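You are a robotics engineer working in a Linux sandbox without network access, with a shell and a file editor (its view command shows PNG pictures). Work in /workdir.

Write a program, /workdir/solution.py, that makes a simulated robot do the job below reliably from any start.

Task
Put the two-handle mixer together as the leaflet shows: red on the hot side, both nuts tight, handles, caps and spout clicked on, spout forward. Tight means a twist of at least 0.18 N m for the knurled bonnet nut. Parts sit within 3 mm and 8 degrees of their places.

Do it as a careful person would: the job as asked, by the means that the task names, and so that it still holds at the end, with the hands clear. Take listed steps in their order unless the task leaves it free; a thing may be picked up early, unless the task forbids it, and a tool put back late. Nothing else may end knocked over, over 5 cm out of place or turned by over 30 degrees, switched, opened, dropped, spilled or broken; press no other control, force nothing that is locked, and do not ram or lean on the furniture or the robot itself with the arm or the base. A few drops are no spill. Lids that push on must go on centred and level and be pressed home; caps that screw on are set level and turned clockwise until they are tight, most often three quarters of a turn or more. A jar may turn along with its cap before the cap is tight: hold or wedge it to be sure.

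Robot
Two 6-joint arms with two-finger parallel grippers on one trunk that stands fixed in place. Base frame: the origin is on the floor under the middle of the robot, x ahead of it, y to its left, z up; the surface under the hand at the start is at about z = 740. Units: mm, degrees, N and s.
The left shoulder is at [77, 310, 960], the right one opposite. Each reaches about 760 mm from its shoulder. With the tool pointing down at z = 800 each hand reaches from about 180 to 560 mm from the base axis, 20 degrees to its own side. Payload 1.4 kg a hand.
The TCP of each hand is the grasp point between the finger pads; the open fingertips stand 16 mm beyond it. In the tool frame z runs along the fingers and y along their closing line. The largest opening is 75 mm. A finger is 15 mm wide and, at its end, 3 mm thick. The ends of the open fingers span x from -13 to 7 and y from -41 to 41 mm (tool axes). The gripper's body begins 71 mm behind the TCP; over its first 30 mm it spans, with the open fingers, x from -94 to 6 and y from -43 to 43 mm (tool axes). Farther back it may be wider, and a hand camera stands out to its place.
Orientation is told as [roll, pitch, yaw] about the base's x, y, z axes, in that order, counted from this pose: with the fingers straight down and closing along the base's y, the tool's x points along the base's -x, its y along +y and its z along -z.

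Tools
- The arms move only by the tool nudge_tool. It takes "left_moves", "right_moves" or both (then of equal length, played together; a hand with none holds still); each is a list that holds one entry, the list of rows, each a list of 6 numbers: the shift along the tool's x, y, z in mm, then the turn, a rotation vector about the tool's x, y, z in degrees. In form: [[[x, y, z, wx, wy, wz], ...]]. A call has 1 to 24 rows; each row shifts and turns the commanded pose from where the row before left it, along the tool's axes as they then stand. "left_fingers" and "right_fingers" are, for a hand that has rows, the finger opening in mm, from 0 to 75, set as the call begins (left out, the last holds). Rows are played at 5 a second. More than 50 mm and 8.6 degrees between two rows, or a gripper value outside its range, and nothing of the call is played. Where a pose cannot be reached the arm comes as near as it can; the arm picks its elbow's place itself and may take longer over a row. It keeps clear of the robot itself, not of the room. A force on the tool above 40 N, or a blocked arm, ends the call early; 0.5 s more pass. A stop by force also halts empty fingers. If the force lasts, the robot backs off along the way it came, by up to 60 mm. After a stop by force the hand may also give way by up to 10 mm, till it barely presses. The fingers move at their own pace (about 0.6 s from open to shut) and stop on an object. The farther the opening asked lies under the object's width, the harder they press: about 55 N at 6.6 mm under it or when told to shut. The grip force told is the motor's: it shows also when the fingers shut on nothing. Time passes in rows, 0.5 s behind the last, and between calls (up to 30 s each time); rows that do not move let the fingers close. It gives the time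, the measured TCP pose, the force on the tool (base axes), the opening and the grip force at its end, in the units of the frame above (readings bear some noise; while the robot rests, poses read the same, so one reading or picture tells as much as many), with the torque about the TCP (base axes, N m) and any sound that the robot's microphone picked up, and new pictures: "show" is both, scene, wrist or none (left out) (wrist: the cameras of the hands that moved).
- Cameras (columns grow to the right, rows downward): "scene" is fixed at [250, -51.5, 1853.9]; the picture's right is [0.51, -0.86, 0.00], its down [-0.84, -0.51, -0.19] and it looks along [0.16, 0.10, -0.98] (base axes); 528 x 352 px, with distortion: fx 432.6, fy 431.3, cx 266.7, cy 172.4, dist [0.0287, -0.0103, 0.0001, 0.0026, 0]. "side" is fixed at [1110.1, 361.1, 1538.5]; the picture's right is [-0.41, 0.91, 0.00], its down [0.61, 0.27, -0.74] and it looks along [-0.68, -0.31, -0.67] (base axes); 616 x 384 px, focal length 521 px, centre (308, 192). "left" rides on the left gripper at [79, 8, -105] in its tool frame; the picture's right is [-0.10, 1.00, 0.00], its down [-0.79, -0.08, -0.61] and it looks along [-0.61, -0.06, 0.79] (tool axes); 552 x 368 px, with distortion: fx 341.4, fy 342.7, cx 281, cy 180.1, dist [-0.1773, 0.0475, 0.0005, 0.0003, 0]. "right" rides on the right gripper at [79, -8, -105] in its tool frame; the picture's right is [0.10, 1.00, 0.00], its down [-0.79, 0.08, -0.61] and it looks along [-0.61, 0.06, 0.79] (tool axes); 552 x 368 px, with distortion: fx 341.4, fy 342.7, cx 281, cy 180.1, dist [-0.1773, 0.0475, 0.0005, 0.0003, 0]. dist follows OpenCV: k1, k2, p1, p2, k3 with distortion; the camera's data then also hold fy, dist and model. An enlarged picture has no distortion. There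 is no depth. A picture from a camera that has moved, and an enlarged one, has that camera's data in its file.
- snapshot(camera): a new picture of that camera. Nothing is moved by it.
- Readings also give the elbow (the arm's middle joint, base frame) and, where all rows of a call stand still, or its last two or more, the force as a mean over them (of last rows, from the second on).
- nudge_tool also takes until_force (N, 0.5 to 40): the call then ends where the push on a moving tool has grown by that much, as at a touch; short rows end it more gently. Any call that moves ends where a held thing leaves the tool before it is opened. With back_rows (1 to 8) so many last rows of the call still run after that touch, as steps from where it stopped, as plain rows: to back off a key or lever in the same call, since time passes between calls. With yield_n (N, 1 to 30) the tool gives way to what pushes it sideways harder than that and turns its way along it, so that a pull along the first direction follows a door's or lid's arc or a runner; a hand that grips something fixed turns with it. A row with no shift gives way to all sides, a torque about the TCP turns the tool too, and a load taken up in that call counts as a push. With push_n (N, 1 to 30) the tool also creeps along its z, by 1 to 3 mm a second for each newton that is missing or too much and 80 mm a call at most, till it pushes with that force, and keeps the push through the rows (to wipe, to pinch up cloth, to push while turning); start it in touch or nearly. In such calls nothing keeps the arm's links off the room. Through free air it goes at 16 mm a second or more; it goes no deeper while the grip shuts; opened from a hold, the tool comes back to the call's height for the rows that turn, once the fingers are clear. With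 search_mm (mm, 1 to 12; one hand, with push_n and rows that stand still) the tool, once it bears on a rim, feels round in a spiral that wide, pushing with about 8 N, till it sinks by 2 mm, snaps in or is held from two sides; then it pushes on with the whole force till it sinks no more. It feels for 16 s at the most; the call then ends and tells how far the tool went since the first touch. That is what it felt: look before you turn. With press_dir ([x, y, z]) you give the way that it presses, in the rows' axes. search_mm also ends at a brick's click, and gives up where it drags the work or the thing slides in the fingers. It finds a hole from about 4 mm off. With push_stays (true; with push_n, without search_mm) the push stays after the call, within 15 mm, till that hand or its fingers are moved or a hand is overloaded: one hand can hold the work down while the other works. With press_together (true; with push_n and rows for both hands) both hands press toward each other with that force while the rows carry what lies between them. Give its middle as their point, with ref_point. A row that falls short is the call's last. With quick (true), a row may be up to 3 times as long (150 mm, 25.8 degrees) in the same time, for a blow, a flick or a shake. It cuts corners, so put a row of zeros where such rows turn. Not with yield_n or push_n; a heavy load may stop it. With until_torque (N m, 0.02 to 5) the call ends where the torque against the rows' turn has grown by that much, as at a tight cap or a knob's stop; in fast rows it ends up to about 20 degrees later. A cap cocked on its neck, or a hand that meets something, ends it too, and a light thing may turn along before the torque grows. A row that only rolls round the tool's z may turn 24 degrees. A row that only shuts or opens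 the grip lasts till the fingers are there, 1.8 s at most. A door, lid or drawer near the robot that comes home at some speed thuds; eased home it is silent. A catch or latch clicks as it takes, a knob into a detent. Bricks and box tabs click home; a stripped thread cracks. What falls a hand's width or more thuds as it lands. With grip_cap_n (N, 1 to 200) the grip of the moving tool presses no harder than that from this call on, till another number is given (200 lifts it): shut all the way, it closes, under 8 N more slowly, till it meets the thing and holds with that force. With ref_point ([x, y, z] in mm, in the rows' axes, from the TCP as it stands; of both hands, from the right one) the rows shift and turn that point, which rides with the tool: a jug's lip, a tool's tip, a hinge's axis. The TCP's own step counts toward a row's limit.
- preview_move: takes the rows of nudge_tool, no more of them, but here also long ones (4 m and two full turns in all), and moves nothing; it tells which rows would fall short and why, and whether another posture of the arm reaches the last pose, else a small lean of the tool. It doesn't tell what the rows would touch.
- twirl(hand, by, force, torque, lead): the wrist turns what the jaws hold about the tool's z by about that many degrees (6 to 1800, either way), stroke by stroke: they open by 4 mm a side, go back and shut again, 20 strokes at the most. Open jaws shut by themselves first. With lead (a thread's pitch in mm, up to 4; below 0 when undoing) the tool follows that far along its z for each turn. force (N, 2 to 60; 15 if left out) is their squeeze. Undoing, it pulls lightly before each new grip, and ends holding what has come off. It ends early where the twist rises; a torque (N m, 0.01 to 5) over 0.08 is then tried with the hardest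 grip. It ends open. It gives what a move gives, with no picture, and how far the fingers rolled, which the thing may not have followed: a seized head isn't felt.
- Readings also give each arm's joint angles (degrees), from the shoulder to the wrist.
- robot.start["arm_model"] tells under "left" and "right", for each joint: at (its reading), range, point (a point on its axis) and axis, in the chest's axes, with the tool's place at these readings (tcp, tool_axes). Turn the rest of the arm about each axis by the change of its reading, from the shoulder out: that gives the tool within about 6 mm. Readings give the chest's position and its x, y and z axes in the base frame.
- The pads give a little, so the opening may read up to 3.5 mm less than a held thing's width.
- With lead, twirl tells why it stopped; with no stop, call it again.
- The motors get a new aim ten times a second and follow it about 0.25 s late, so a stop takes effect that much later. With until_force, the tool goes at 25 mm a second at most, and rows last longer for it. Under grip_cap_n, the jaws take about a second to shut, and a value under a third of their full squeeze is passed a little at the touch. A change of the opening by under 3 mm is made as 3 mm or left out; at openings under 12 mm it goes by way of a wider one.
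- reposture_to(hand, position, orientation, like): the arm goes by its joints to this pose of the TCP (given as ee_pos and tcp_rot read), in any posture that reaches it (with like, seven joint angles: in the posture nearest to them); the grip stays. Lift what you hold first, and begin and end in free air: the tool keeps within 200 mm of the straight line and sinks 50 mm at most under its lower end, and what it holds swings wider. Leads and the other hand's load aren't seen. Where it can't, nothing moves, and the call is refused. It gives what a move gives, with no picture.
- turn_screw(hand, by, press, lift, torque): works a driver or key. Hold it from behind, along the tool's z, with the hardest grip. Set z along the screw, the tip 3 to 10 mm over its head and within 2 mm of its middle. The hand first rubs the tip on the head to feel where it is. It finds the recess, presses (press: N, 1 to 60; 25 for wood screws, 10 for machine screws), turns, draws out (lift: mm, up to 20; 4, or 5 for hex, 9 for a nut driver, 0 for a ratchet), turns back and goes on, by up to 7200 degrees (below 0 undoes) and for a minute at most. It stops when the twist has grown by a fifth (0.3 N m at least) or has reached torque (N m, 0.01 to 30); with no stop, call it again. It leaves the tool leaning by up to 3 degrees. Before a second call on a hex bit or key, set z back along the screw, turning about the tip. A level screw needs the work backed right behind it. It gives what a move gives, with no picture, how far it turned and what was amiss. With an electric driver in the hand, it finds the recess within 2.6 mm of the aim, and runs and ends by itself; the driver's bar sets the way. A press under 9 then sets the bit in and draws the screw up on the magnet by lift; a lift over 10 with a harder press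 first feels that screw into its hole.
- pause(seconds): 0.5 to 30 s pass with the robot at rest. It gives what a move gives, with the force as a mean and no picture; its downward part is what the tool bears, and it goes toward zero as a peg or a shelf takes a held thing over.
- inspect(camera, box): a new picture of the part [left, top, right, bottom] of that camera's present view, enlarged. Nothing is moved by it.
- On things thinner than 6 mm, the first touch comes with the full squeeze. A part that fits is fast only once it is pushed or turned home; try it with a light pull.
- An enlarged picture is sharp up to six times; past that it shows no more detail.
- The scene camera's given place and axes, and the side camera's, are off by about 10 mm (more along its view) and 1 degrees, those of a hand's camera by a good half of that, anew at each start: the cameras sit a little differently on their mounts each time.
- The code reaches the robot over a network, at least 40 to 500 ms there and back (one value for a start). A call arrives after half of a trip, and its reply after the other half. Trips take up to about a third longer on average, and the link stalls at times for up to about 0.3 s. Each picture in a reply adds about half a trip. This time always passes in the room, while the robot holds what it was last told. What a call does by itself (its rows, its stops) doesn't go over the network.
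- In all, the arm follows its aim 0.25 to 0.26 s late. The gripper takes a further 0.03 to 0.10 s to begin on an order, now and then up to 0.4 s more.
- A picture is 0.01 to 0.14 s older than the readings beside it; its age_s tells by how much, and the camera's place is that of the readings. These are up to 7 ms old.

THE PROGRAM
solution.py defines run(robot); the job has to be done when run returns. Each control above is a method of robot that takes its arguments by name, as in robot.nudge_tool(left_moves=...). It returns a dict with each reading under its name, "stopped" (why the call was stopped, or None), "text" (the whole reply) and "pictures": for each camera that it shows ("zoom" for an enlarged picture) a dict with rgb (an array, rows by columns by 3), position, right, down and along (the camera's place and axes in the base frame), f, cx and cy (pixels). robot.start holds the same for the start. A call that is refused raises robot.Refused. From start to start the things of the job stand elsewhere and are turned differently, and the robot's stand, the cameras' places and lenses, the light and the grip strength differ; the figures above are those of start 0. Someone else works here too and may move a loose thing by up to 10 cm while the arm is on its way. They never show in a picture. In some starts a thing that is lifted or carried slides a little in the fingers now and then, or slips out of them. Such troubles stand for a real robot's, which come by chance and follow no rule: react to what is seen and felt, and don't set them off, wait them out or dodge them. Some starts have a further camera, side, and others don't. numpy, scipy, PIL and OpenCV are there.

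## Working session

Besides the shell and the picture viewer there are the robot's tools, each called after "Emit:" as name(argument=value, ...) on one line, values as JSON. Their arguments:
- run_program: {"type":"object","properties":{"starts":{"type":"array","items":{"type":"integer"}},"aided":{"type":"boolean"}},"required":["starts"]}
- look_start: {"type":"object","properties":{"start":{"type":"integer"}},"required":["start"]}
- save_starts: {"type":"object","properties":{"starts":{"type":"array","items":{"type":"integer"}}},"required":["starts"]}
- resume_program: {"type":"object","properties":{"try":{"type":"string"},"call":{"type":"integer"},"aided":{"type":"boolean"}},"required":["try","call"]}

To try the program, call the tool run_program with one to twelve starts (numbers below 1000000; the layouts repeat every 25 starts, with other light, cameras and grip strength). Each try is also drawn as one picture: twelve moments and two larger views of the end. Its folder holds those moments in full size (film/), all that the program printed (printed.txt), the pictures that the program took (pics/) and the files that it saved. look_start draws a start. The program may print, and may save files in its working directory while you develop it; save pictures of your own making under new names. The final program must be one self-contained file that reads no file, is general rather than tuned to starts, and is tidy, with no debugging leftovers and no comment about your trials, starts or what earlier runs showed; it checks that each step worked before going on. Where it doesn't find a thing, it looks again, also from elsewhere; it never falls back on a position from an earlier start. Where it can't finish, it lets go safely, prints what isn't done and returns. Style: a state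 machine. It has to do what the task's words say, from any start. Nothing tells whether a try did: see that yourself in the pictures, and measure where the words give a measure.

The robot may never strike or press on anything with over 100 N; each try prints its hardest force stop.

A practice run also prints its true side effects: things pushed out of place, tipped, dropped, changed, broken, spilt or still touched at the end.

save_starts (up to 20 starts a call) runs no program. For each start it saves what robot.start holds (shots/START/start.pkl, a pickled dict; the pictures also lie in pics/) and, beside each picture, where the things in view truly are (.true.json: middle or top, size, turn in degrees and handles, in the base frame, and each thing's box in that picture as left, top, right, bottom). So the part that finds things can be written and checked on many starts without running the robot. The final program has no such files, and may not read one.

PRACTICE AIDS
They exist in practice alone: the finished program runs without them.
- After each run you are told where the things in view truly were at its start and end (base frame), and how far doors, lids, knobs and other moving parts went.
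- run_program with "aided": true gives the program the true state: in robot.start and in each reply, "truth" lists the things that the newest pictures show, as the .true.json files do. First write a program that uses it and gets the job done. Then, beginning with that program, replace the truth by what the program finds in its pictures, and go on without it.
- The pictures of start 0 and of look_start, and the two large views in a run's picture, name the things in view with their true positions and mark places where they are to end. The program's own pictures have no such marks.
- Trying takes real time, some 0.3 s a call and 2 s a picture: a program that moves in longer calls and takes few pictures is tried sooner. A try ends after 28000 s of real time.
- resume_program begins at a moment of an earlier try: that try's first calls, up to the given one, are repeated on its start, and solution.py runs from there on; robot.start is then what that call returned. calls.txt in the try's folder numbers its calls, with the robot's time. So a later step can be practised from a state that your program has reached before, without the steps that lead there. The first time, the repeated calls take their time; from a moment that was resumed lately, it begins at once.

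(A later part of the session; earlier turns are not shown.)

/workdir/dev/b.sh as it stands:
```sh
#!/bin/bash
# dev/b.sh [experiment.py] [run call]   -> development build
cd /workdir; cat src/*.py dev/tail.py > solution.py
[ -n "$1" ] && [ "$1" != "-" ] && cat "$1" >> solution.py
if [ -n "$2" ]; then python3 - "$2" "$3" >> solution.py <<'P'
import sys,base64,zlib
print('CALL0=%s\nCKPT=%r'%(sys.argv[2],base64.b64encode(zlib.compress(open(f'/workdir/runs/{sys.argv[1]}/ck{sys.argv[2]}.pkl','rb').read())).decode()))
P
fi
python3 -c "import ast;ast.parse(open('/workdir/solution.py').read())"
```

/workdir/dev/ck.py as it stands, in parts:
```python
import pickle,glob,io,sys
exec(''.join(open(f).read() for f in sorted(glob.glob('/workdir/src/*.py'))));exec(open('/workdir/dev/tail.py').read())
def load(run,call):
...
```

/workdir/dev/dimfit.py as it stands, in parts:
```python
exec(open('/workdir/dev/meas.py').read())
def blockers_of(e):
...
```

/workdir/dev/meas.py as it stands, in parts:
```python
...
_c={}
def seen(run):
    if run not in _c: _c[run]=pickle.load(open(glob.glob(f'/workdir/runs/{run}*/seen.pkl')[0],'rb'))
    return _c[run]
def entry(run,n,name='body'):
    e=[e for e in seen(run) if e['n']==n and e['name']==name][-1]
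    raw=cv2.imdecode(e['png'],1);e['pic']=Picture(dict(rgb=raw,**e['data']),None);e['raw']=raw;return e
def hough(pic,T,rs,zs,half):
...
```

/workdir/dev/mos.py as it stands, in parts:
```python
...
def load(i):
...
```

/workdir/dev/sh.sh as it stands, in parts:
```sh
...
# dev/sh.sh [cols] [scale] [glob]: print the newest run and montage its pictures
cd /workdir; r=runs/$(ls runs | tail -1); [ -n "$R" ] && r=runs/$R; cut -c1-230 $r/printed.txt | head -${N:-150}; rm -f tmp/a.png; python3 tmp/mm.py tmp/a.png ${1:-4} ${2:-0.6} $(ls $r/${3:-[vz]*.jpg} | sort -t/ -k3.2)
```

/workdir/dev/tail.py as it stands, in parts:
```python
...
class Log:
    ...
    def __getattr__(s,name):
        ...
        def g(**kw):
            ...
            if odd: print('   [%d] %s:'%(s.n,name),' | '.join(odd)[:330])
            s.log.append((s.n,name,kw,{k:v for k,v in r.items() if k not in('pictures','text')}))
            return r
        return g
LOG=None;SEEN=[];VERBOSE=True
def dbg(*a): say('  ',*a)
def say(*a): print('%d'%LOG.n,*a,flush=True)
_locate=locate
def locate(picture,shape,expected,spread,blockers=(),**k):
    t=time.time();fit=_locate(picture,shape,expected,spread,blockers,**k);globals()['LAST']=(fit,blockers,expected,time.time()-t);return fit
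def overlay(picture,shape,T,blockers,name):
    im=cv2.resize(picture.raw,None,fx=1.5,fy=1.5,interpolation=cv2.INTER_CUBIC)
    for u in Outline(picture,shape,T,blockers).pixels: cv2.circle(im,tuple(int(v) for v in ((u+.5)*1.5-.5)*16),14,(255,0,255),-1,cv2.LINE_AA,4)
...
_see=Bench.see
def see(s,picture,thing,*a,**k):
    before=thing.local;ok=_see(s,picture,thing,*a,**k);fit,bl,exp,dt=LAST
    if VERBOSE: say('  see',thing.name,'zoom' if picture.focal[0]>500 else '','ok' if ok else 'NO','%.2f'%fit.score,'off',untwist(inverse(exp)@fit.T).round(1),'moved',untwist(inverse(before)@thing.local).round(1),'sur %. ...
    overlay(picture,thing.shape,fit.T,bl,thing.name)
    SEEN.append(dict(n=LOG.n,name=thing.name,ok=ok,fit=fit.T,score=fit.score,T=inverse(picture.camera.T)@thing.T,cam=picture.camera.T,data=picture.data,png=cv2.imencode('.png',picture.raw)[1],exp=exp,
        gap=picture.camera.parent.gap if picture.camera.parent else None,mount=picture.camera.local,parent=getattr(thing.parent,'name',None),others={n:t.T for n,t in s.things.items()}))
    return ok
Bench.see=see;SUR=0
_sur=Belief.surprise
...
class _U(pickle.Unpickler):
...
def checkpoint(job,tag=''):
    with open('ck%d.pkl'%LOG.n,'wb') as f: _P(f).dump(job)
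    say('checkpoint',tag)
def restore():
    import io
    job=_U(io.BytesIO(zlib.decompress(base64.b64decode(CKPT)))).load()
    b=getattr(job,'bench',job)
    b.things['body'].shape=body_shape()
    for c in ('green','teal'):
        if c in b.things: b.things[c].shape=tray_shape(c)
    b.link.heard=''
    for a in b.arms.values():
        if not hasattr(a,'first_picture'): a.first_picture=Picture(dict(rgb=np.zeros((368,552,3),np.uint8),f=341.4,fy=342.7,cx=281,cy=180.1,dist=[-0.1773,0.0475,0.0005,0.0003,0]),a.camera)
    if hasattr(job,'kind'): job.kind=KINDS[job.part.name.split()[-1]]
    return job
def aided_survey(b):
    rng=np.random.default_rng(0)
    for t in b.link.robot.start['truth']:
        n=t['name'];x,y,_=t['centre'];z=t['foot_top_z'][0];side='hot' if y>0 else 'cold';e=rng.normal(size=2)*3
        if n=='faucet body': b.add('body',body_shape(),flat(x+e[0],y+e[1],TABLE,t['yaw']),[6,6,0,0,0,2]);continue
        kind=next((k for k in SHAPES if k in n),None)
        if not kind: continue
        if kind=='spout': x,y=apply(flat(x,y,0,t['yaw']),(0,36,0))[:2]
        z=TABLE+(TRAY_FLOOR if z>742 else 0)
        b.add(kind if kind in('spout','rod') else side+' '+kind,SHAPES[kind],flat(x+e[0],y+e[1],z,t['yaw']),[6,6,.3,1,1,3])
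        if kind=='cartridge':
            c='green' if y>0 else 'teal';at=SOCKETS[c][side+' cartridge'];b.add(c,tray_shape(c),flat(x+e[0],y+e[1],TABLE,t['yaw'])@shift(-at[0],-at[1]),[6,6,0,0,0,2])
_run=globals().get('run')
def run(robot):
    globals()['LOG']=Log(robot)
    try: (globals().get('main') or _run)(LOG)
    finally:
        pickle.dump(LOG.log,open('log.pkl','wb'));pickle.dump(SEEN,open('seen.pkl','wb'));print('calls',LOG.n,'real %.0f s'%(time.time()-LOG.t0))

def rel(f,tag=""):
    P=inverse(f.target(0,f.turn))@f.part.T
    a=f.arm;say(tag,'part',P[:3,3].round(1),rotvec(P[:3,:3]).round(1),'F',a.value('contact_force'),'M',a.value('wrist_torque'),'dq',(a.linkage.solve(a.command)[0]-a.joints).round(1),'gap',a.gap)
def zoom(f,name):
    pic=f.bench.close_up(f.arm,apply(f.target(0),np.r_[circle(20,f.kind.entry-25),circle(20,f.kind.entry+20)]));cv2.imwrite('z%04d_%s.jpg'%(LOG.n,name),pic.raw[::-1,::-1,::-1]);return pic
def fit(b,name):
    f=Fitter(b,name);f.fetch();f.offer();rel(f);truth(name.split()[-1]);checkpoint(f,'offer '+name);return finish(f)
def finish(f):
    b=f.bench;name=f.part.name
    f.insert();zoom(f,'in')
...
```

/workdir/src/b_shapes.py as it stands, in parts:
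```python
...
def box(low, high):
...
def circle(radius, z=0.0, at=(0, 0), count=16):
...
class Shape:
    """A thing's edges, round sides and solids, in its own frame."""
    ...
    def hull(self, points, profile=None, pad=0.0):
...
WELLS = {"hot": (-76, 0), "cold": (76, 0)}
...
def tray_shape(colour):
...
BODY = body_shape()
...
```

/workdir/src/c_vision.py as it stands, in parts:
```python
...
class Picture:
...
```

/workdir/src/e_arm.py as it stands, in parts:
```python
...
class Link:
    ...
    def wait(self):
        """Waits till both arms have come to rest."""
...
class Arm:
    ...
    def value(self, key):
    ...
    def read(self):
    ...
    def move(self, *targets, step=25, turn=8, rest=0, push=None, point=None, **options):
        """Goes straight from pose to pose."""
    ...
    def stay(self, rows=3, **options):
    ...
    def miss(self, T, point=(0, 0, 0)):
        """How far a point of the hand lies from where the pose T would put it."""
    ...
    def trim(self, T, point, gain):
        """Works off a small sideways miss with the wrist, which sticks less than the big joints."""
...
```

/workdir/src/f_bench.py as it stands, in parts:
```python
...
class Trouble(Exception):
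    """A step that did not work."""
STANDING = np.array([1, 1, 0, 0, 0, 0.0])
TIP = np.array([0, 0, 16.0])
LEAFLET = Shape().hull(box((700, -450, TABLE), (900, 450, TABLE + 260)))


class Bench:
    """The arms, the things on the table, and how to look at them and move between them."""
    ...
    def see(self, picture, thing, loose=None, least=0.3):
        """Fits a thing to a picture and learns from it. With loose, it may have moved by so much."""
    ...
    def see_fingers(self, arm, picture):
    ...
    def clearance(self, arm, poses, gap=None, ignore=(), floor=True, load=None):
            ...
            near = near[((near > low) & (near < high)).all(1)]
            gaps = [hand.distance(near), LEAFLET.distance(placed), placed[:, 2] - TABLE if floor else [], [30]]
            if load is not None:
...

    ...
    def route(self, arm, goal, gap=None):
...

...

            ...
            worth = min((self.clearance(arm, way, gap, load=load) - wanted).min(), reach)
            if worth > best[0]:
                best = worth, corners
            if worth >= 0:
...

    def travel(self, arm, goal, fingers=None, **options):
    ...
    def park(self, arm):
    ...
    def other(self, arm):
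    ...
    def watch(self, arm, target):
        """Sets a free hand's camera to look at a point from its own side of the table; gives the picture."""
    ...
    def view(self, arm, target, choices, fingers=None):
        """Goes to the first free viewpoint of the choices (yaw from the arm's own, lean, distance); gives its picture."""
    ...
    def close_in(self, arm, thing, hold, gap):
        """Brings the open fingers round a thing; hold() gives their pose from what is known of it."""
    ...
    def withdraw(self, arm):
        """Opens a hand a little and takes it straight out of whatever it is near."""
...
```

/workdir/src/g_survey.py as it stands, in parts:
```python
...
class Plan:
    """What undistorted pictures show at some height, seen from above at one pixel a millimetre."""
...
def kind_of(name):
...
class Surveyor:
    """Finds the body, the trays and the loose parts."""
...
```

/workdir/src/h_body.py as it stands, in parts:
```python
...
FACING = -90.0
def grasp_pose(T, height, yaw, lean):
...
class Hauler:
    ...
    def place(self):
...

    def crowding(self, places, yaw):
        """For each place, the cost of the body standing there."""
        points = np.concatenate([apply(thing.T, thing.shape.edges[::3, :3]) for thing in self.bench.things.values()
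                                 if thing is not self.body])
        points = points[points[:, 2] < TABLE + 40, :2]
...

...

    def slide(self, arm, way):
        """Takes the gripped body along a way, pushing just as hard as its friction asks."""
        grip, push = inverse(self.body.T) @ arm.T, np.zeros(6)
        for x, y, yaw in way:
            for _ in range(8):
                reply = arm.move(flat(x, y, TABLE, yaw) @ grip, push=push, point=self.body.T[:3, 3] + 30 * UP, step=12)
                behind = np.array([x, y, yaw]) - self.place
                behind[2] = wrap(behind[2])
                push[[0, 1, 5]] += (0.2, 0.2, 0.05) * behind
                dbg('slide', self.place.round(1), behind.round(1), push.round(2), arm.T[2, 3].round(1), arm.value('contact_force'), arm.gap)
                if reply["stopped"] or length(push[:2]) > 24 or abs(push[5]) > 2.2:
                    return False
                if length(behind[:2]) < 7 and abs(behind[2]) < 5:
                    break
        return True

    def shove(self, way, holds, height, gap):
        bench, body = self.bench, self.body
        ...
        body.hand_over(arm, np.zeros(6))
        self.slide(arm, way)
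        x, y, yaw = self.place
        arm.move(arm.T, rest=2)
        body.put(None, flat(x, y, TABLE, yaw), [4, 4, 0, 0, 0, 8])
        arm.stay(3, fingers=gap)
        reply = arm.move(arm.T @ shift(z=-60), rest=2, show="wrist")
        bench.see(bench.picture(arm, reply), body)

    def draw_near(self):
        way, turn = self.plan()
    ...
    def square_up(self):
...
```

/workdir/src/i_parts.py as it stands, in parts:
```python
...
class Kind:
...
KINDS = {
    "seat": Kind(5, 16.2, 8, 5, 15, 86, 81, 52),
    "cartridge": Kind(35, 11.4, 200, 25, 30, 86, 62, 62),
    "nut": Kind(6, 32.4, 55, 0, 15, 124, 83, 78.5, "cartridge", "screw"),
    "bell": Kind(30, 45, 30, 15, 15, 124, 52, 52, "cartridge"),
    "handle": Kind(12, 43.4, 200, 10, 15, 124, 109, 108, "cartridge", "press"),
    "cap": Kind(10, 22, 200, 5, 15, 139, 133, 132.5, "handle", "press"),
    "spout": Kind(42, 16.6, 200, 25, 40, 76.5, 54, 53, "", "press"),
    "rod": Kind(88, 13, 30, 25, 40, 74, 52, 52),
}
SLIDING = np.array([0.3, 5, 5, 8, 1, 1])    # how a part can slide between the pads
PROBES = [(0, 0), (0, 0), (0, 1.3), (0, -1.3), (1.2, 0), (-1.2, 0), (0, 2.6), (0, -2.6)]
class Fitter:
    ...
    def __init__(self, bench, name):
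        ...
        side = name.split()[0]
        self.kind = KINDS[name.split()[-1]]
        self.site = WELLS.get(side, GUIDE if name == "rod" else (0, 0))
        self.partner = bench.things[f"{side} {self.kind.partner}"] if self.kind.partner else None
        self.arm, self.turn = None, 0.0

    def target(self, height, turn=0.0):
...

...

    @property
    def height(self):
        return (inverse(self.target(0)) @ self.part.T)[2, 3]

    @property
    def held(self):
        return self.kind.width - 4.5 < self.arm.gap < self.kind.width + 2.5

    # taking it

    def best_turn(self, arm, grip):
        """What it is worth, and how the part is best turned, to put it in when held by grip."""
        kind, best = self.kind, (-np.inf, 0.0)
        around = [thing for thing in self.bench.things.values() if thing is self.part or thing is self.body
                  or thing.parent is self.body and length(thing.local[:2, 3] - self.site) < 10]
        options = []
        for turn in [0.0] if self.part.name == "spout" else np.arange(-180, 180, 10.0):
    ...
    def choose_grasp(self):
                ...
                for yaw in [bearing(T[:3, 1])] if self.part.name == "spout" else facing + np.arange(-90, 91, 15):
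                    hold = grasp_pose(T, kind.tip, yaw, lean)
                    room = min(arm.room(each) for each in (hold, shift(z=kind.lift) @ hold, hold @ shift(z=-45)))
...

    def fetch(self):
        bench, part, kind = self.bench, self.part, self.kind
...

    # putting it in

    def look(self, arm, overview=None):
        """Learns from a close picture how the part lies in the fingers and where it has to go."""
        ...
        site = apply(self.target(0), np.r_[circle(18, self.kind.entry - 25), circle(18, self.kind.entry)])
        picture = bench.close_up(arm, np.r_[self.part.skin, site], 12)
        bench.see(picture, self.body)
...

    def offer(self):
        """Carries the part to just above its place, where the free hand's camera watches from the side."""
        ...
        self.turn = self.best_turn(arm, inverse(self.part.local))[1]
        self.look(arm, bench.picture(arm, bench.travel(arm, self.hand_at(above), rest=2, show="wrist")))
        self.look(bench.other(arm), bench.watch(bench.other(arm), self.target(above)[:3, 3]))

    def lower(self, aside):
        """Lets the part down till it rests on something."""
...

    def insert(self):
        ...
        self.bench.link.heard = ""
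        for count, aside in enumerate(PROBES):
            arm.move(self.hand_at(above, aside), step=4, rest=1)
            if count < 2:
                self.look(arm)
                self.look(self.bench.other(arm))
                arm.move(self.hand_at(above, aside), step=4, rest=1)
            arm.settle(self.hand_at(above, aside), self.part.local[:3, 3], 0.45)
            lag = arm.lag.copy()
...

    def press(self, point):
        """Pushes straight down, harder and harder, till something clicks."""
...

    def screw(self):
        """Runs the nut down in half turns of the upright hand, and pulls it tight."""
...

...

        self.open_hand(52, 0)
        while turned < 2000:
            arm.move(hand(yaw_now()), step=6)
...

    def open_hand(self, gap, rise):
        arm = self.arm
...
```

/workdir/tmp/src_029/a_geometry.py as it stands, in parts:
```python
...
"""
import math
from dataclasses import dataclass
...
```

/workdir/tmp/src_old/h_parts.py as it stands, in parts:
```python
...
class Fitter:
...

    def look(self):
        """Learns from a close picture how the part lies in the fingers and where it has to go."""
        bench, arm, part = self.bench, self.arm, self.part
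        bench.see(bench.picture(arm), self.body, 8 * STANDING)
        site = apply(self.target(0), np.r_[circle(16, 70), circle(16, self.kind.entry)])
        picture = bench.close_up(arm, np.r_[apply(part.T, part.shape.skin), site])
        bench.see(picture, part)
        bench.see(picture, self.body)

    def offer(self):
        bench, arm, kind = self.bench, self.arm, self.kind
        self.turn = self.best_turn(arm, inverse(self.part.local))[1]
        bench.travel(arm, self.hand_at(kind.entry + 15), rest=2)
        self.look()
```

View /workdir/tmp/a.png

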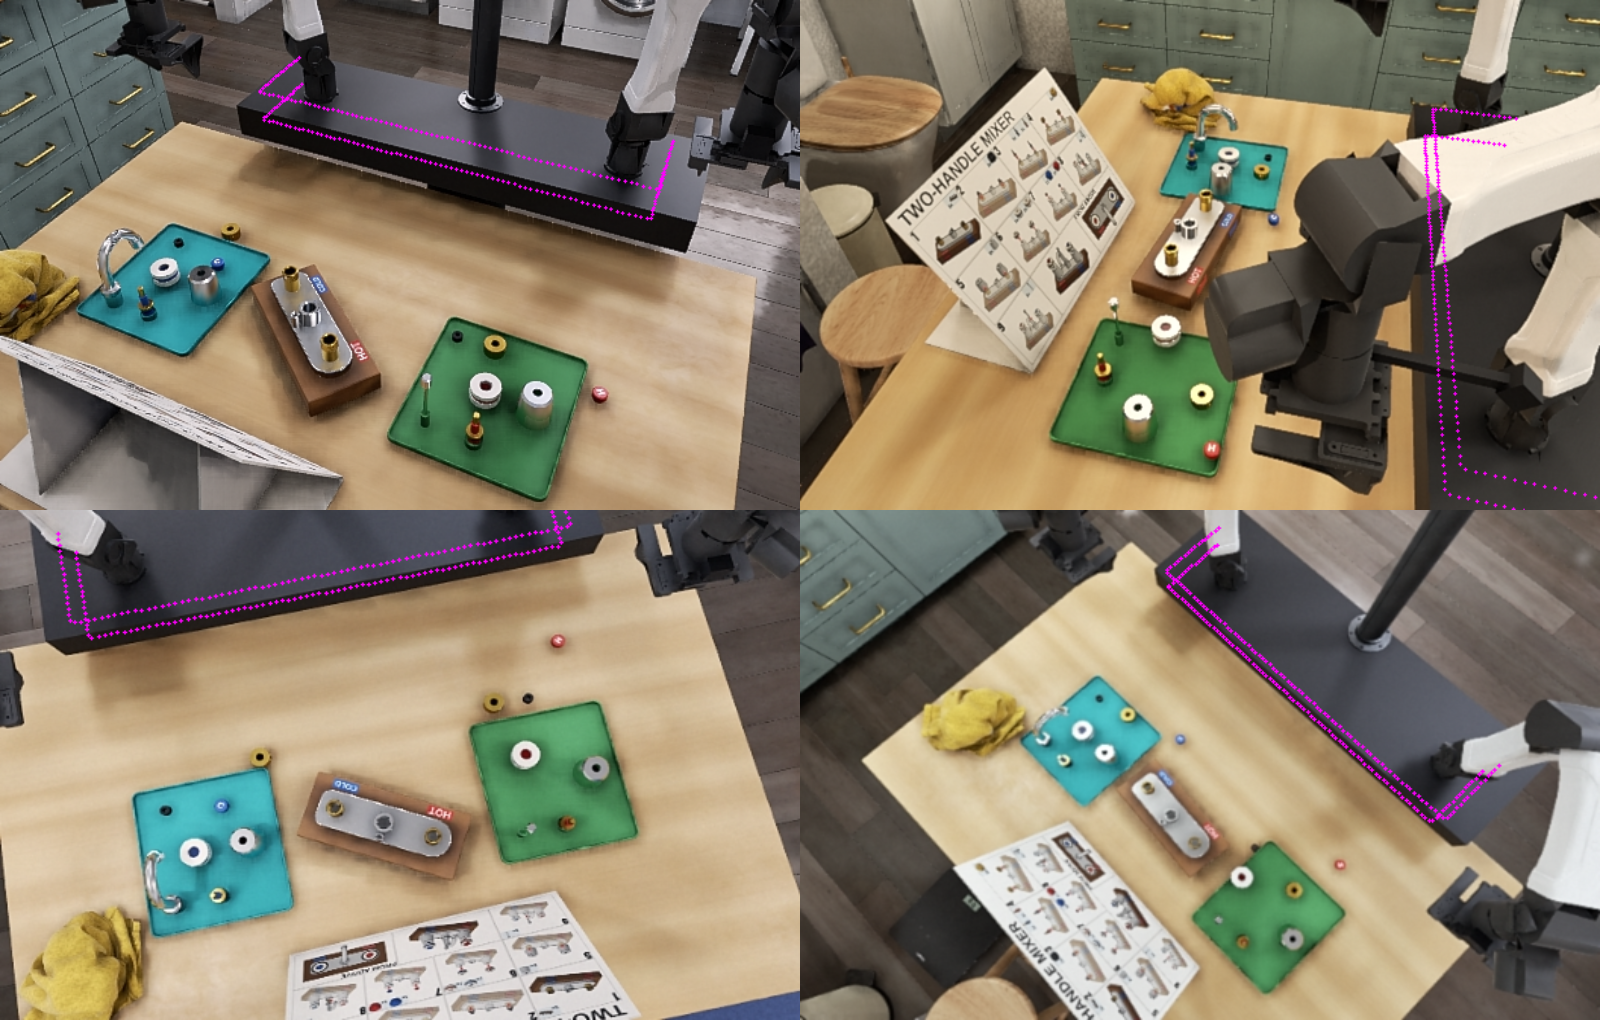

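```bash
cd /workdir && python3 - <<'P'
s=open('src/f_bench.py').read()
s=s.replace('''LEAFLET = Shape().hull(box((700, -450, TABLE), (900, 450, TABLE + 260)))
''','''FIXTURES = (Shape().hull(box((700, -450, TABLE), (900, 450, TABLE + 260)))     # the leaflet,
            .hull(box((-100, -430, TABLE), (145, 430, 835)))                   # the robot's beam
            .hull(box((-100, -350, TABLE), (100, 350, 1000))))                 # and what stands on it
''').replace("LEAFLET.distance","FIXTURES.distance")
open('src/f_bench.py','w').write(s)

s=open('src/h_body.py').read()
s=s.replace('''    def crowding(self''','''    @property
    def ready(self):
        x, y, yaw = self.place
        return 230 < x < 365 and abs(y) < 130 and abs(wrap(yaw - FACING)) < 15

    def crowding(self''')
s=s.replace("                                 if thing is not self.body])","                                 if self.body not in (thing, thing.parent)])")
s=s.replace("                    if worth > best[0]:\n                        best = worth, (arm","                    if worth > best[0] and clear > -4:\n                        best = worth, (arm")
a=s.index("    def slide(");b=s.index("    def shove(")
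s=s[:a]+'''    def slide(self, arm, way):
        """Takes the gripped body along a way, bearing some of its weight and pushing just as hard as its friction asks."""
        grip, push, stops = inverse(self.body.T) @ arm.T, np.array([0, 0, 5, 0, 0, 0.0]), 0
        for x, y, yaw in way:
            for _ in range(8):
                reply = arm.move(flat(x, y, TABLE, yaw) @ grip, push=push, point=self.body.T[:3, 3] + 30 * UP, step=12)
                behind = np.array([x, y, yaw]) - self.place
                behind[2] = wrap(behind[2])
                push[[0, 1, 5]] += (0.2, 0.2, 0.05) * behind
                stops += bool(reply["stopped"])
                dbg('slide', self.place.round(1), behind.round(1), push.round(2), self.body.T[2, 3].round(1), arm.value('contact_force'), arm.gap)
                if stops > 2 or arm.gap < 20 or length(push[:2]) > 20 or abs(push[5]) > 2.2:
                    return
                if length(behind[:2]) < 7 and abs(behind[2]) < 5:
                    break

'''+s[b:]
s=s.replace('''        self.slide(arm, way)
        x, y, yaw = self.place
        arm.move(arm.T, rest=2)
        body.put(None, flat(x, y, TABLE, yaw), [4, 4, 0, 0, 0, 8])
        arm.stay(3, fingers=gap)
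        reply = arm.move(arm.T @ shift(z=-60), rest=2, show="wrist")
        bench.see(bench.picture(arm, reply), body)
''','''        try:
            self.slide(arm, way)
        finally:
            x, y, yaw = self.place
            body.put(None, flat(x, y, TABLE, yaw), [4, 4, 0, 0, 0, 8])
        arm.move(arm.T, rest=2)
        arm.stay(3, fingers=gap)
        arm.move(arm.T @ shift(z=-60))
''')
open('src/h_body.py','w').write(s)

s=open('src/i_parts.py').read()
s=s.replace('"spout": Kind(42, 16.6, 200, 25, 40, 76.5, 54, 53, "", "press")','"spout": Kind(52, 16.4, 200, 25, 50, 76.5, 53, 52, "", "press")')
s=s.replace('"rod": Kind(88, 13, 30, 25, 40, 74, 52, 52)','"rod": Kind(88, 13, 30, 25, 50, 74, 52, 52)')
s=s.replace('200, 25, 30, 86, 62, 62)','200, 25, 35, 86, 62, 62)').replace('83, 78.5, "cartridge"','83, 78, "cartridge"').replace('133, 132.5, "handle"','133, 132.5, "handle"')
s=s.replace("self.kind = KINDS[name.split()[-1]]","self.kind = KINDS[kind_of(name)]")
s=s.replace("        self.arm, self.turn = None, 0.0\n","        self.arm, self.turn, self.origin = None, 0.0, self.part.T\n")
s=s.replace('''    # taking it

''','''    # taking it

    def hold(self, T, yaw, lean):
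        """The hand's pose for the part at T. A leaning hand goes a little farther, for its pads narrow toward their ends."""
        farther = rot((0, 0, yaw)) @ (0.1 * max(lean - 20, 0), 0, 3 * math.sin(math.radians(lean)) - 1)
        return shift(*farther) @ grasp_pose(T, self.kind.tip, yaw, lean)

''')
s=s.replace("hold = grasp_pose(T, kind.tip, yaw, lean)","hold = self.hold(T, yaw, lean)")
a=s.index("    def fetch(self):");b=s.index("    # putting it in")
s=s[:a]+'''    def grip(self, arm, yaw, lean, gap):
        bench, part = self.bench, self.part
        self.arm = arm
        bench.close_in(arm, part, lambda: self.hold(part.T, yaw, lean), gap)
        arm.stay(7, fingers=0, grip_cap_n=self.kind.squeeze)
        dbg('shut', arm.gap, arm.value('gripper_force'))
        if not self.held:
            raise Trouble(f"the fingers missed the {part.name}")
        self.origin, T = part.T, inverse(arm.T) @ part.T
        across = inverse(T)[:3, 1]
        T = T @ flat(0, 0, 0, bearing(across))
        T[:3, :3] = rot(np.degrees(np.cross(T[:3, 0], (0, 1, 0)))) @ T[:3, :3]
        T[:3, 3] = apply(inverse(arm.T) @ part.T, self.kind.tip * UP) * (1, 0, 1) - self.kind.tip * T[:3, 2]
        part.put(arm, T, [0.2, 1.2, 1.2, 3, 0.5, 0.5])

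    def fetch(self):
        arm, *grasp = self.choose_grasp()
        self.grip(arm, *grasp)
        start, point = arm.T, self.part.local[:3, 3]
        for rise in np.linspace(0, self.kind.lift, 4)[1:]:
            stopped = arm.move(shift(z=rise) @ start, step=4)["stopped"]
            dbg('lift', rise, arm.miss(shift(z=rise) @ start, point), arm.value('contact_force'))
            if stopped or not self.held:
                raise Trouble(f"the {self.part.name} does not come along")
            arm.trim(shift(z=rise) @ start, point, 0.5)

'''+s[b:]
s=s.replace("picture = bench.close_up(arm, np.r_[self.part.skin, site], 12)","picture = arm.camera.close_up(np.r_[self.part.skin, site])")
a=s.index("        self.look(arm, bench.picture(arm, bench.travel");b=s.index("    def lower(")
s=s[:a]+'''        bench.travel(arm, self.hand_at(above), rest=1)
        side_view = bench.watch(bench.other(arm), self.target(above)[:3, 3])
        if not bench.see(arm.camera.picture(), self.body, 8 * STANDING):
            raise Trouble("the body is not where it was")
        if side_view:
            bench.see(side_view, self.body)
        self.watchers = [arm] + ([bench.other(arm)] if side_view else [])
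        self.look()

'''+s[b:]
a=s.index("    def look(");b=s.index("    def offer(")
s=s[:a]+'''    def look(self):
        """Learns from close pictures how the part lies in the fingers and where it has to go."""
        bench, seen = self.bench, False
        for arm in self.watchers:
            site = apply(self.target(0), np.r_[circle(18, self.kind.entry - 25), circle(18, self.kind.entry)])
            picture = arm.camera.close_up(np.r_[self.part.skin, site])
            placed = bench.see(picture, self.body)
            if self.partner:
                placed |= bench.see(picture, self.partner)
            seen |= bench.see(picture, self.part, SLIDING, 0.22) and placed
        if not seen or not self.held:
            raise Trouble(f"the {self.part.name} is not to be seen over its place")

'''+s[b:]
s=s.replace("self.arm, self.turn, self.origin = None, 0.0, self.part.T","self.arm, self.watchers, self.turn, self.origin = None, [], 0.0, self.part.T")
s=s.replace('''        for count, aside in enumerate(PROBES):
            arm.move(self.hand_at(above, aside), step=4, rest=1)
            if count < 2:
                self.look(arm)
                self.look(self.bench.other(arm))
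                arm.move(self.hand_at(above, aside), step=4, rest=1)
''','''        for aside in PROBES:
            arm.move(self.hand_at(above, aside), step=4, rest=1)
            self.bench.link.wait()
            self.look()
            arm.move(self.hand_at(above, aside), step=4, rest=1)
''')
a=s.index("    def press(");b=s.index("    def screw(")
s=s[:a]+'''    def press(self):
        """Pushes straight down, harder and harder, till the part snaps on."""
        arm, link, point = self.arm, self.bench.link, self.part.T[:3, 3]
        T, arm.lag = arm.T, np.zeros(6)
        for force in range(8, 54, 3):
            if "snap" in link.heard or arm.value("contact_force")[2] > 37:
                break
            stopped = arm.move(T, push=np.array([0, 0, -force, 0, 0, 0]), point=point, step=4, rest=1)["stopped"]
            dbg('press', force, arm.miss(T, TIP), arm.value('contact_force'))
            if stopped or not self.held:
                break
        arm.move(T, step=6)
        return "snap" in link.heard

'''+s[b:]
s=s.replace("        self.open_hand(52, 0)\n","        self.let_go(52)\n")
a=s.index("    def open_hand(")
s=s[:a]+'''    def let_go(self, gap):
        arm = self.arm
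        if self.part.parent is arm:
            arm.move(arm.T, step=4)
            arm.stay(4, fingers=gap)
            self.part.put(self.body, inverse(self.body.T) @ self.target(self.kind.home), [0.3, 0.3, 0.3, 0.5, 0.5, 0.5])

    def inspect(self):
        """Backs off and looks at the part in its place; gives how far it is from home, or None if it is not there."""
        bench, arm, part = self.bench, self.arm, self.part
        back = arm.T @ shift(z=-10)
        bench.see(arm.camera.picture(arm.move(back, shift(z=40) @ back, step=8, rest=3, show="wrist")), self.body, 8 * STANDING)
        if kind_of(part.name) == "seat":
            return np.zeros(6)
        part.loosen([0.2, 0.2, 3, 1, 1, 4])
        seen = False
        for watcher in self.watchers:
            picture = watcher.camera.close_up(part.skin, 45)
            bench.see(picture, self.body)
            seen |= bench.see(picture, part, np.array([2, 2, 8, 5, 5, 10]))
        return untwist(inverse(self.body.T @ flat(*self.site, self.kind.home)) @ part.T) if seen else None
'''
open('src/i_parts.py','w').write(s)
P
cat > src/j_job.py <<'P'


# ---------------------------------------------------------------- the job

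STEPS = [f"{side} {kind}" for kind in ("seat", "cartridge", "nut", "bell", "handle", "cap") for side in WELLS] + ["spout", "rod"]
VIEWS = [(0, 10, 300), (-40, 10, 260), (35, 30, 260), (-25, 30, 230), (40, 5, 250), (0, 0, 240)]


class Job:
    """The state machine: each state does one thing, checks it, and gives the next state."""

    def __init__(self, robot):
        self.robot, self.bench = robot, Bench(robot)
        self.surveyor, self.todo, self.troubles = Surveyor(self.bench), list(STEPS), Counter()
        self.fitter, self.studied = None, None

    def run(self, state):
        while state:
            try:
                state = state()
            except (Trouble, self.robot.Refused) as trouble:
                print(f"Trouble: {trouble}.")
                state = self.recover if state != self.give_up else None
        print("Not done: " + ", ".join(self.todo) + "." if self.todo else "The mixer is put together.")

    def begin(self):
        for arm in self.bench.arms.values():
            self.bench.see_fingers(arm, arm.camera.first)
        return self.survey

    def survey(self):
        self.fitter = None
        self.surveyor.survey(self.todo)
        hauler = Hauler(self.bench)
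        if not self.todo:
            return None
        if self.studied is None or hauler.ready and length(hauler.place - self.studied) > 80:
            return self.study
        return self.fetch if hauler.ready else self.haul

    def study(self):
        """Both hands look at the body from several sides, which shows the arms' errors."""
        bench, body = self.bench, self.bench.things["body"]
        for arm in bench.arms.values():
            bench.park(bench.other(arm))
            for yaw, lean, distance in VIEWS if self.studied is None else VIEWS[1:4]:
                choices = [(yaw * arm.side, more, distance) for more in range(lean, 50, 8)]
                picture = bench.view(arm, apply(body.T, 50 * UP), choices, 75)
                if picture:
                    bench.see(picture, body, 5 * STANDING)
        self.studied = Hauler(bench).place
        return self.survey

    def haul(self):
        hauler = Hauler(self.bench)
        self.troubles["haul"] += 1
        if self.troubles["haul"] > 10:
            return self.give_up
        if hauler.place[0] > 365:
            hauler.draw_near()
        else:
            hauler.square_up()
        return self.survey

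    def fetch(self):
        bench, name = self.bench, self.todo[0]
        if name not in bench.things:
            raise Trouble(f"the {name} is not to be seen")
        bench.see(bench.scene.close_up(bench.things[name].skin), bench.things[name], 3 * STANDING)
        self.fitter = Fitter(bench, name)
        self.fitter.fetch()
        return self.offer

    def offer(self):
        self.fitter.offer()
        return self.insert

    def insert(self):
        self.fitter.insert()
        return self.fasten

    def fasten(self):
        fitter = self.fitter
        if fitter.kind.fastening == "press" and not (fitter.press() or fitter.press()):
            raise Trouble(f"the {fitter.part.name} does not snap on")
        if fitter.kind.fastening == "screw" and not fitter.screw():
            raise Trouble(f"the {fitter.part.name} does not get tight")
        return self.check

    def check(self):
        fitter = self.fitter
        fitter.let_go(fitter.kind.width + 14)
        off = fitter.inspect()
        dbg('INSPECT', fitter.part.name, off)
        if off is None:
            raise Trouble(f"the {fitter.part.name} is not in its place")
        self.todo.pop(0)
        return self.survey

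    def recover(self):
        step = self.todo[0] if self.todo else "end"
        self.troubles[step] += 1
        if self.troubles[step] > 4:
            return self.give_up
        fitter = self.fitter
        if fitter and fitter.arm and fitter.part.parent is fitter.arm:
            if fitter.held:
                fitter.arm.move(shift(z=30) @ fitter.arm.T, step=6)
                return self.offer
            self.bench.things.pop(fitter.part.name)
        for arm in self.bench.arms.values():
            self.bench.withdraw(arm)
        return self.survey

    def give_up(self):
        return None


def run(robot):
    job = Job(robot)
    job.run(job.begin)
P
sed -i 's/^import math$/import math\nfrom collections import Counter/' src/a_geometry.py
python3 - <<'P'
s=open('/workdir/dev/tail.py').read()
s=s.replace("SEEN=[];VERBOSE","VERBOSE")
a=s.index("_locate=locate");b=s.index("def overlay")
s=s[:a]+'''_locate=locate
def locate(picture,shape,expected,spread,blockers=(),**k):
    t=time.time();fit=_locate(picture,shape,expected,spread,blockers,**k);FITS.append((fit,blockers,expected,time.time()-t));return fit
FITS=[]
'''+s[b:]
a=s.index("def see(s,picture");b=s.index("Bench.see=see")
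s=s[:a]+'''def see(s,picture,thing,*a,**k):
    FITS.clear();before=thing.local;ok=_see(s,picture,thing,*a,**k);fit,bl,exp,dt=FITS[-1] if FITS[-1][0].score>FITS[0][0].score+.07 else FITS[0]
    if VERBOSE: say('  see',picture.camera.name[0]+('z' if picture.focal[0]>500 else ''),thing.name,'ok' if ok else 'NO','/'.join('%.2f'%f[0].score for f in FITS),'off',untwist(inverse(exp)@fit.T).round(1),'moved',untwist(inverse(before)@thing.local).round(1),'sur %.0f'%SUR)
    overlay(picture,thing.shape,fit.T,bl,picture.camera.name[0]+'_'+thing.name)
    with open('seen.pkl','ab') as f: pickle.dump(dict(n=LOG.n,name=thing.name,ok=ok,fit=fit.T,score=fit.score,T=inverse(picture.camera.T)@thing.T,cam=picture.camera.T,data=picture.data,png=cv2.imencode('.jpg',picture.raw,[cv2.IMWRITE_JPEG_QUALITY,95])[1],exp=exp,
        gap=picture.camera.parent.gap if picture.camera.parent else None,mount=picture.camera.local,parent=getattr(thing.parent,'name',None),others={n:t.T for n,t in s.things.items()}),f)
    return ok
'''+s[b:]
a=s.index("def restore():");b=s.index("def aided_survey")
s=s[:a]+'''def restore():
    import io
    job=_U(io.BytesIO(zlib.decompress(base64.b64decode(CKPT)))).load()
    b=getattr(job,'bench',job)
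    b.things['body'].shape=BODY
    for c in ('green','teal'):
        if c in b.things: b.things[c].shape=tray_shape(c)
    if not isinstance(b.scene,Camera):
        b.link.heard=''
        for c,n in [(a.camera,a.name) for a in b.arms.values()]+[(b.scene,'scene')]:
            c.__class__=Camera;c.link=b.link;c.name=n;c.first=Picture(LOG.snapshot(camera=n)['pictures'][n],c)
    if getattr(job,'fitter',None): job.fitter.kind=KINDS[kind_of(job.fitter.part.name)]
    return job
def _wrap(name):
    f=getattr(Job,name)
    def g(s):
        s.next=name;s.bench.link.readings.pop('pictures',None)
        checkpoint(s,'%s %s t=%.0f real=%.0f cpu=%.0f'%(name.upper(),s.todo[:1],s.bench.link.readings['clock'],time.time()-LOG.t0,time.process_time()))
        return f(s)
    setattr(Job,name,g)
for _n,_f in list(vars(Job).items()):
    if callable(_f) and _f.__code__.co_argcount==1 and not _n.startswith('_'): _wrap(_n)
_survey=Surveyor.survey
def survey(s,names):
    r=_survey(s,names);say('  body',Hauler(s.bench).place.round(1),{k:[p.tolist() for p in v] for k,v in r.items() if v},'missing',[n for n in names if n not in s.things]);return r
Surveyor.survey=survey
_tiles=Surveyor.tiles
def tiles(s):
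    r=_tiles(s);cv2.imwrite('p%04d.jpg'%LOG.n,Plan(r,15).image[::-1,::-1,::-1].astype(np.uint8));return r
Surveyor.tiles=tiles
def resume(R):
    job=restore();job.run(getattr(job,job.next))
'''+s[b:]
a=s.index("_run=globals()")
s=s[:a]+'''_run=globals().get('run')
def run(robot):
    globals()['LOG']=Log(robot);out=sys.stdout
    class Tee:
        def write(s,t):
            open('log.txt','a').write(t)
        def flush(s): pass
    sys.stdout=Tee()
    try: (globals().get('main') or (resume if 'CKPT' in globals() else _run))(LOG)
    finally:
        sys.stdout=out;lines=open('log.txt').read().split('\\n')
        print('\\n'.join(l[:160] for l in lines if l.startswith(('Trouble','Not done','The mixer')))[-1500:])
        pickle.dump(LOG.log,open('log.pkl','wb'));print('calls',LOG.n,'real %.0f s cpu %.0f'%(time.time()-LOG.t0,time.process_time()))
'''
s=s.replace("    say('checkpoint',tag)","    say('==',tag)")
s=s.replace("if k not in('pictures','text')}))","if k not in('pictures','text','truth')}))")
open('/workdir/dev/tail.py','w').write(s)
s=open('/workdir/dev/meas.py').read()
s=s.replace("    if run not in _c: _c[run]=pickle.load(open(glob.glob(f'/workdir/runs/{run}*/seen.pkl')[0],'rb'))\n","""    if run not in _c:
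        f=open(glob.glob(f'/workdir/runs/{run}*/seen.pkl')[0],'rb');_c[run]=[]
        while f.peek(1):
            e=pickle.load(f);_c[run]+=e if isinstance(e,list) else [e]
""")
open('/workdir/dev/meas.py','w').write(s)
P
sed -i 's/printed.txt/log.txt/' dev/sh.sh
cat > dev/x14.py <<'P'
def main(R):
    b=restore();job=Job.__new__(Job);job.robot=R;job.bench=b;job.surveyor=Surveyor(b);job.todo=['rod'];job.troubles=Counter({'rod':3});job.fitter=None;job.studied=Hauler(b).place
    b.things['spout'].put(b.things['body'],flat(0,0,52),np.full(6,.3))
    job.run(job.survey)
P
dev/b.sh dev/x14.py 029_start0 854
```

```text
(no output)
```

```bash
cd /workdir && python3 - <<'P'
s=open('src/i_parts.py').read()
a=s.index("        self.origin, T = part.T");b=s.index("    def fetch(self)")
s=s[:a]+'''        self.origin, T = part.T, inverse(arm.T) @ part.T
        R = T[:3, :3] @ rot((0, 0, bearing(-T[1, :3])))
        R = rot(np.degrees(np.cross(R[:, 0], (0, -1, 0)))) @ R
        middle = apply(T, self.kind.tip * UP) * (1, 0, 1)
        part.put(arm, pose(R, middle - self.kind.tip * R[:, 2]), [0.2, 1.2, 1.2, 3, 0.5, 2])

'''+s[b:]
s=s.replace("SLIDING = np.array([0.3, 5, 5, 8, 1, 1])","SLIDING = np.array([0.3, 5, 5, 8, 1, 3])")
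open('src/i_parts.py','w').write(s)
P
dev/b.sh dev/x14.py 029_start0 854
```

```text
(no output)
```

Emit:
resume_program(try="runs/029_start0", call=854, aided=true)

```text
start 0: the program ran to its end; ended at 1299 s after 28 calls; force stops 0; side effects: none; picture: runs/032_start0/film.png
truly, at the start (base frame, mm): faucet body middle [537.0, -52.0, 783.0], turned -128.0 degrees; rubber seat middle [442.0, 146.0, 749.0], turned -10.0 degrees; hot cartridge middle [600.0, 230.0, 775.0], turned -90.0 degrees; cover bell middle [525.0, 290.0, 768.0], turned -90.0 degrees; rubber seat middle [445.0, -380.0, 749.0], turned -90.0 degrees; cold cartridge middle [600.0, -315.0, 775.0], turned -90.0 degrees; cover bell middle [525.0, -260.0, 768.0], turned -90.0 degrees; drain lift rod middle [600.0, 160.0, 794.0], turned -90.0 degrees; knurled bonnet nut middle [441.0, 205.0, 752.0], turned 18.0 degrees; red banded handle middle [529.0, 220.0, 759.0], turned 28.0 degrees; hot index cap middle [459.0, 366.0, 748.0], turned 37.0 degrees; knurled bonnet nut middle [383.0, -313.0, 748.0], turned 151.0 degrees; blue banded handle middle [525.0, -340.0, 759.0], turned -90.0 degrees; cold index cap middle [465.0, -280.0, 752.0], turned 140.0 degrees; faucet spout middle [564.0, -385.0, 801.0], turned -90.0 degrees; faucet fittings tray middle [525.0, -320.0, 754.0], turned -90.0 degrees
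truly, at the end (base frame, mm): faucet body middle [299.0, -6.0, 783.0], turned -90.0 degrees; cover bell middle [300.0, 69.0, 816.0], turned -128.0 degrees; cold cartridge middle [299.0, -82.0, 833.0], turned -48.0 degrees; cover bell middle [522.0, -263.0, 768.0], turned -84.0 degrees; drain lift rod middle [606.0, 161.0, 794.0], turned -91.0 degrees; red banded handle middle [300.0, 70.0, 864.0], turned 0.0 degrees; hot index cap middle [300.0, 70.0, 881.0], turned -43.0 degrees; knurled bonnet nut middle [299.0, -82.0, 827.0], turned 168.0 degrees; blue banded handle middle [525.0, -340.0, 759.0], turned -90.0 degrees; cold index cap middle [465.0, -280.0, 752.0], turned 140.0 degrees; faucet spout middle [564.0, -385.0, 801.0], turned -90.0 degrees; faucet tray middle [529.0, 229.0, 754.0], turned -89.0 degrees; faucet leaflet middle [811.0, -114.0, 873.0], turned -90.0 degrees; faucet fittings tray middle [525.0, -320.0, 754.0], turned -90.0 degrees
Trouble: the right hand was stopped on its way.
Trouble: the fingers do not get round the rod.
Not done: rod.
calls 882 real 34 s cpu 7
```

```bash
cd /workdir && cat > dev/x15.py <<'P'
STEPS=['spout','rod']
P
dev/b.sh dev/x15.py
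```

```text
(no output)
```

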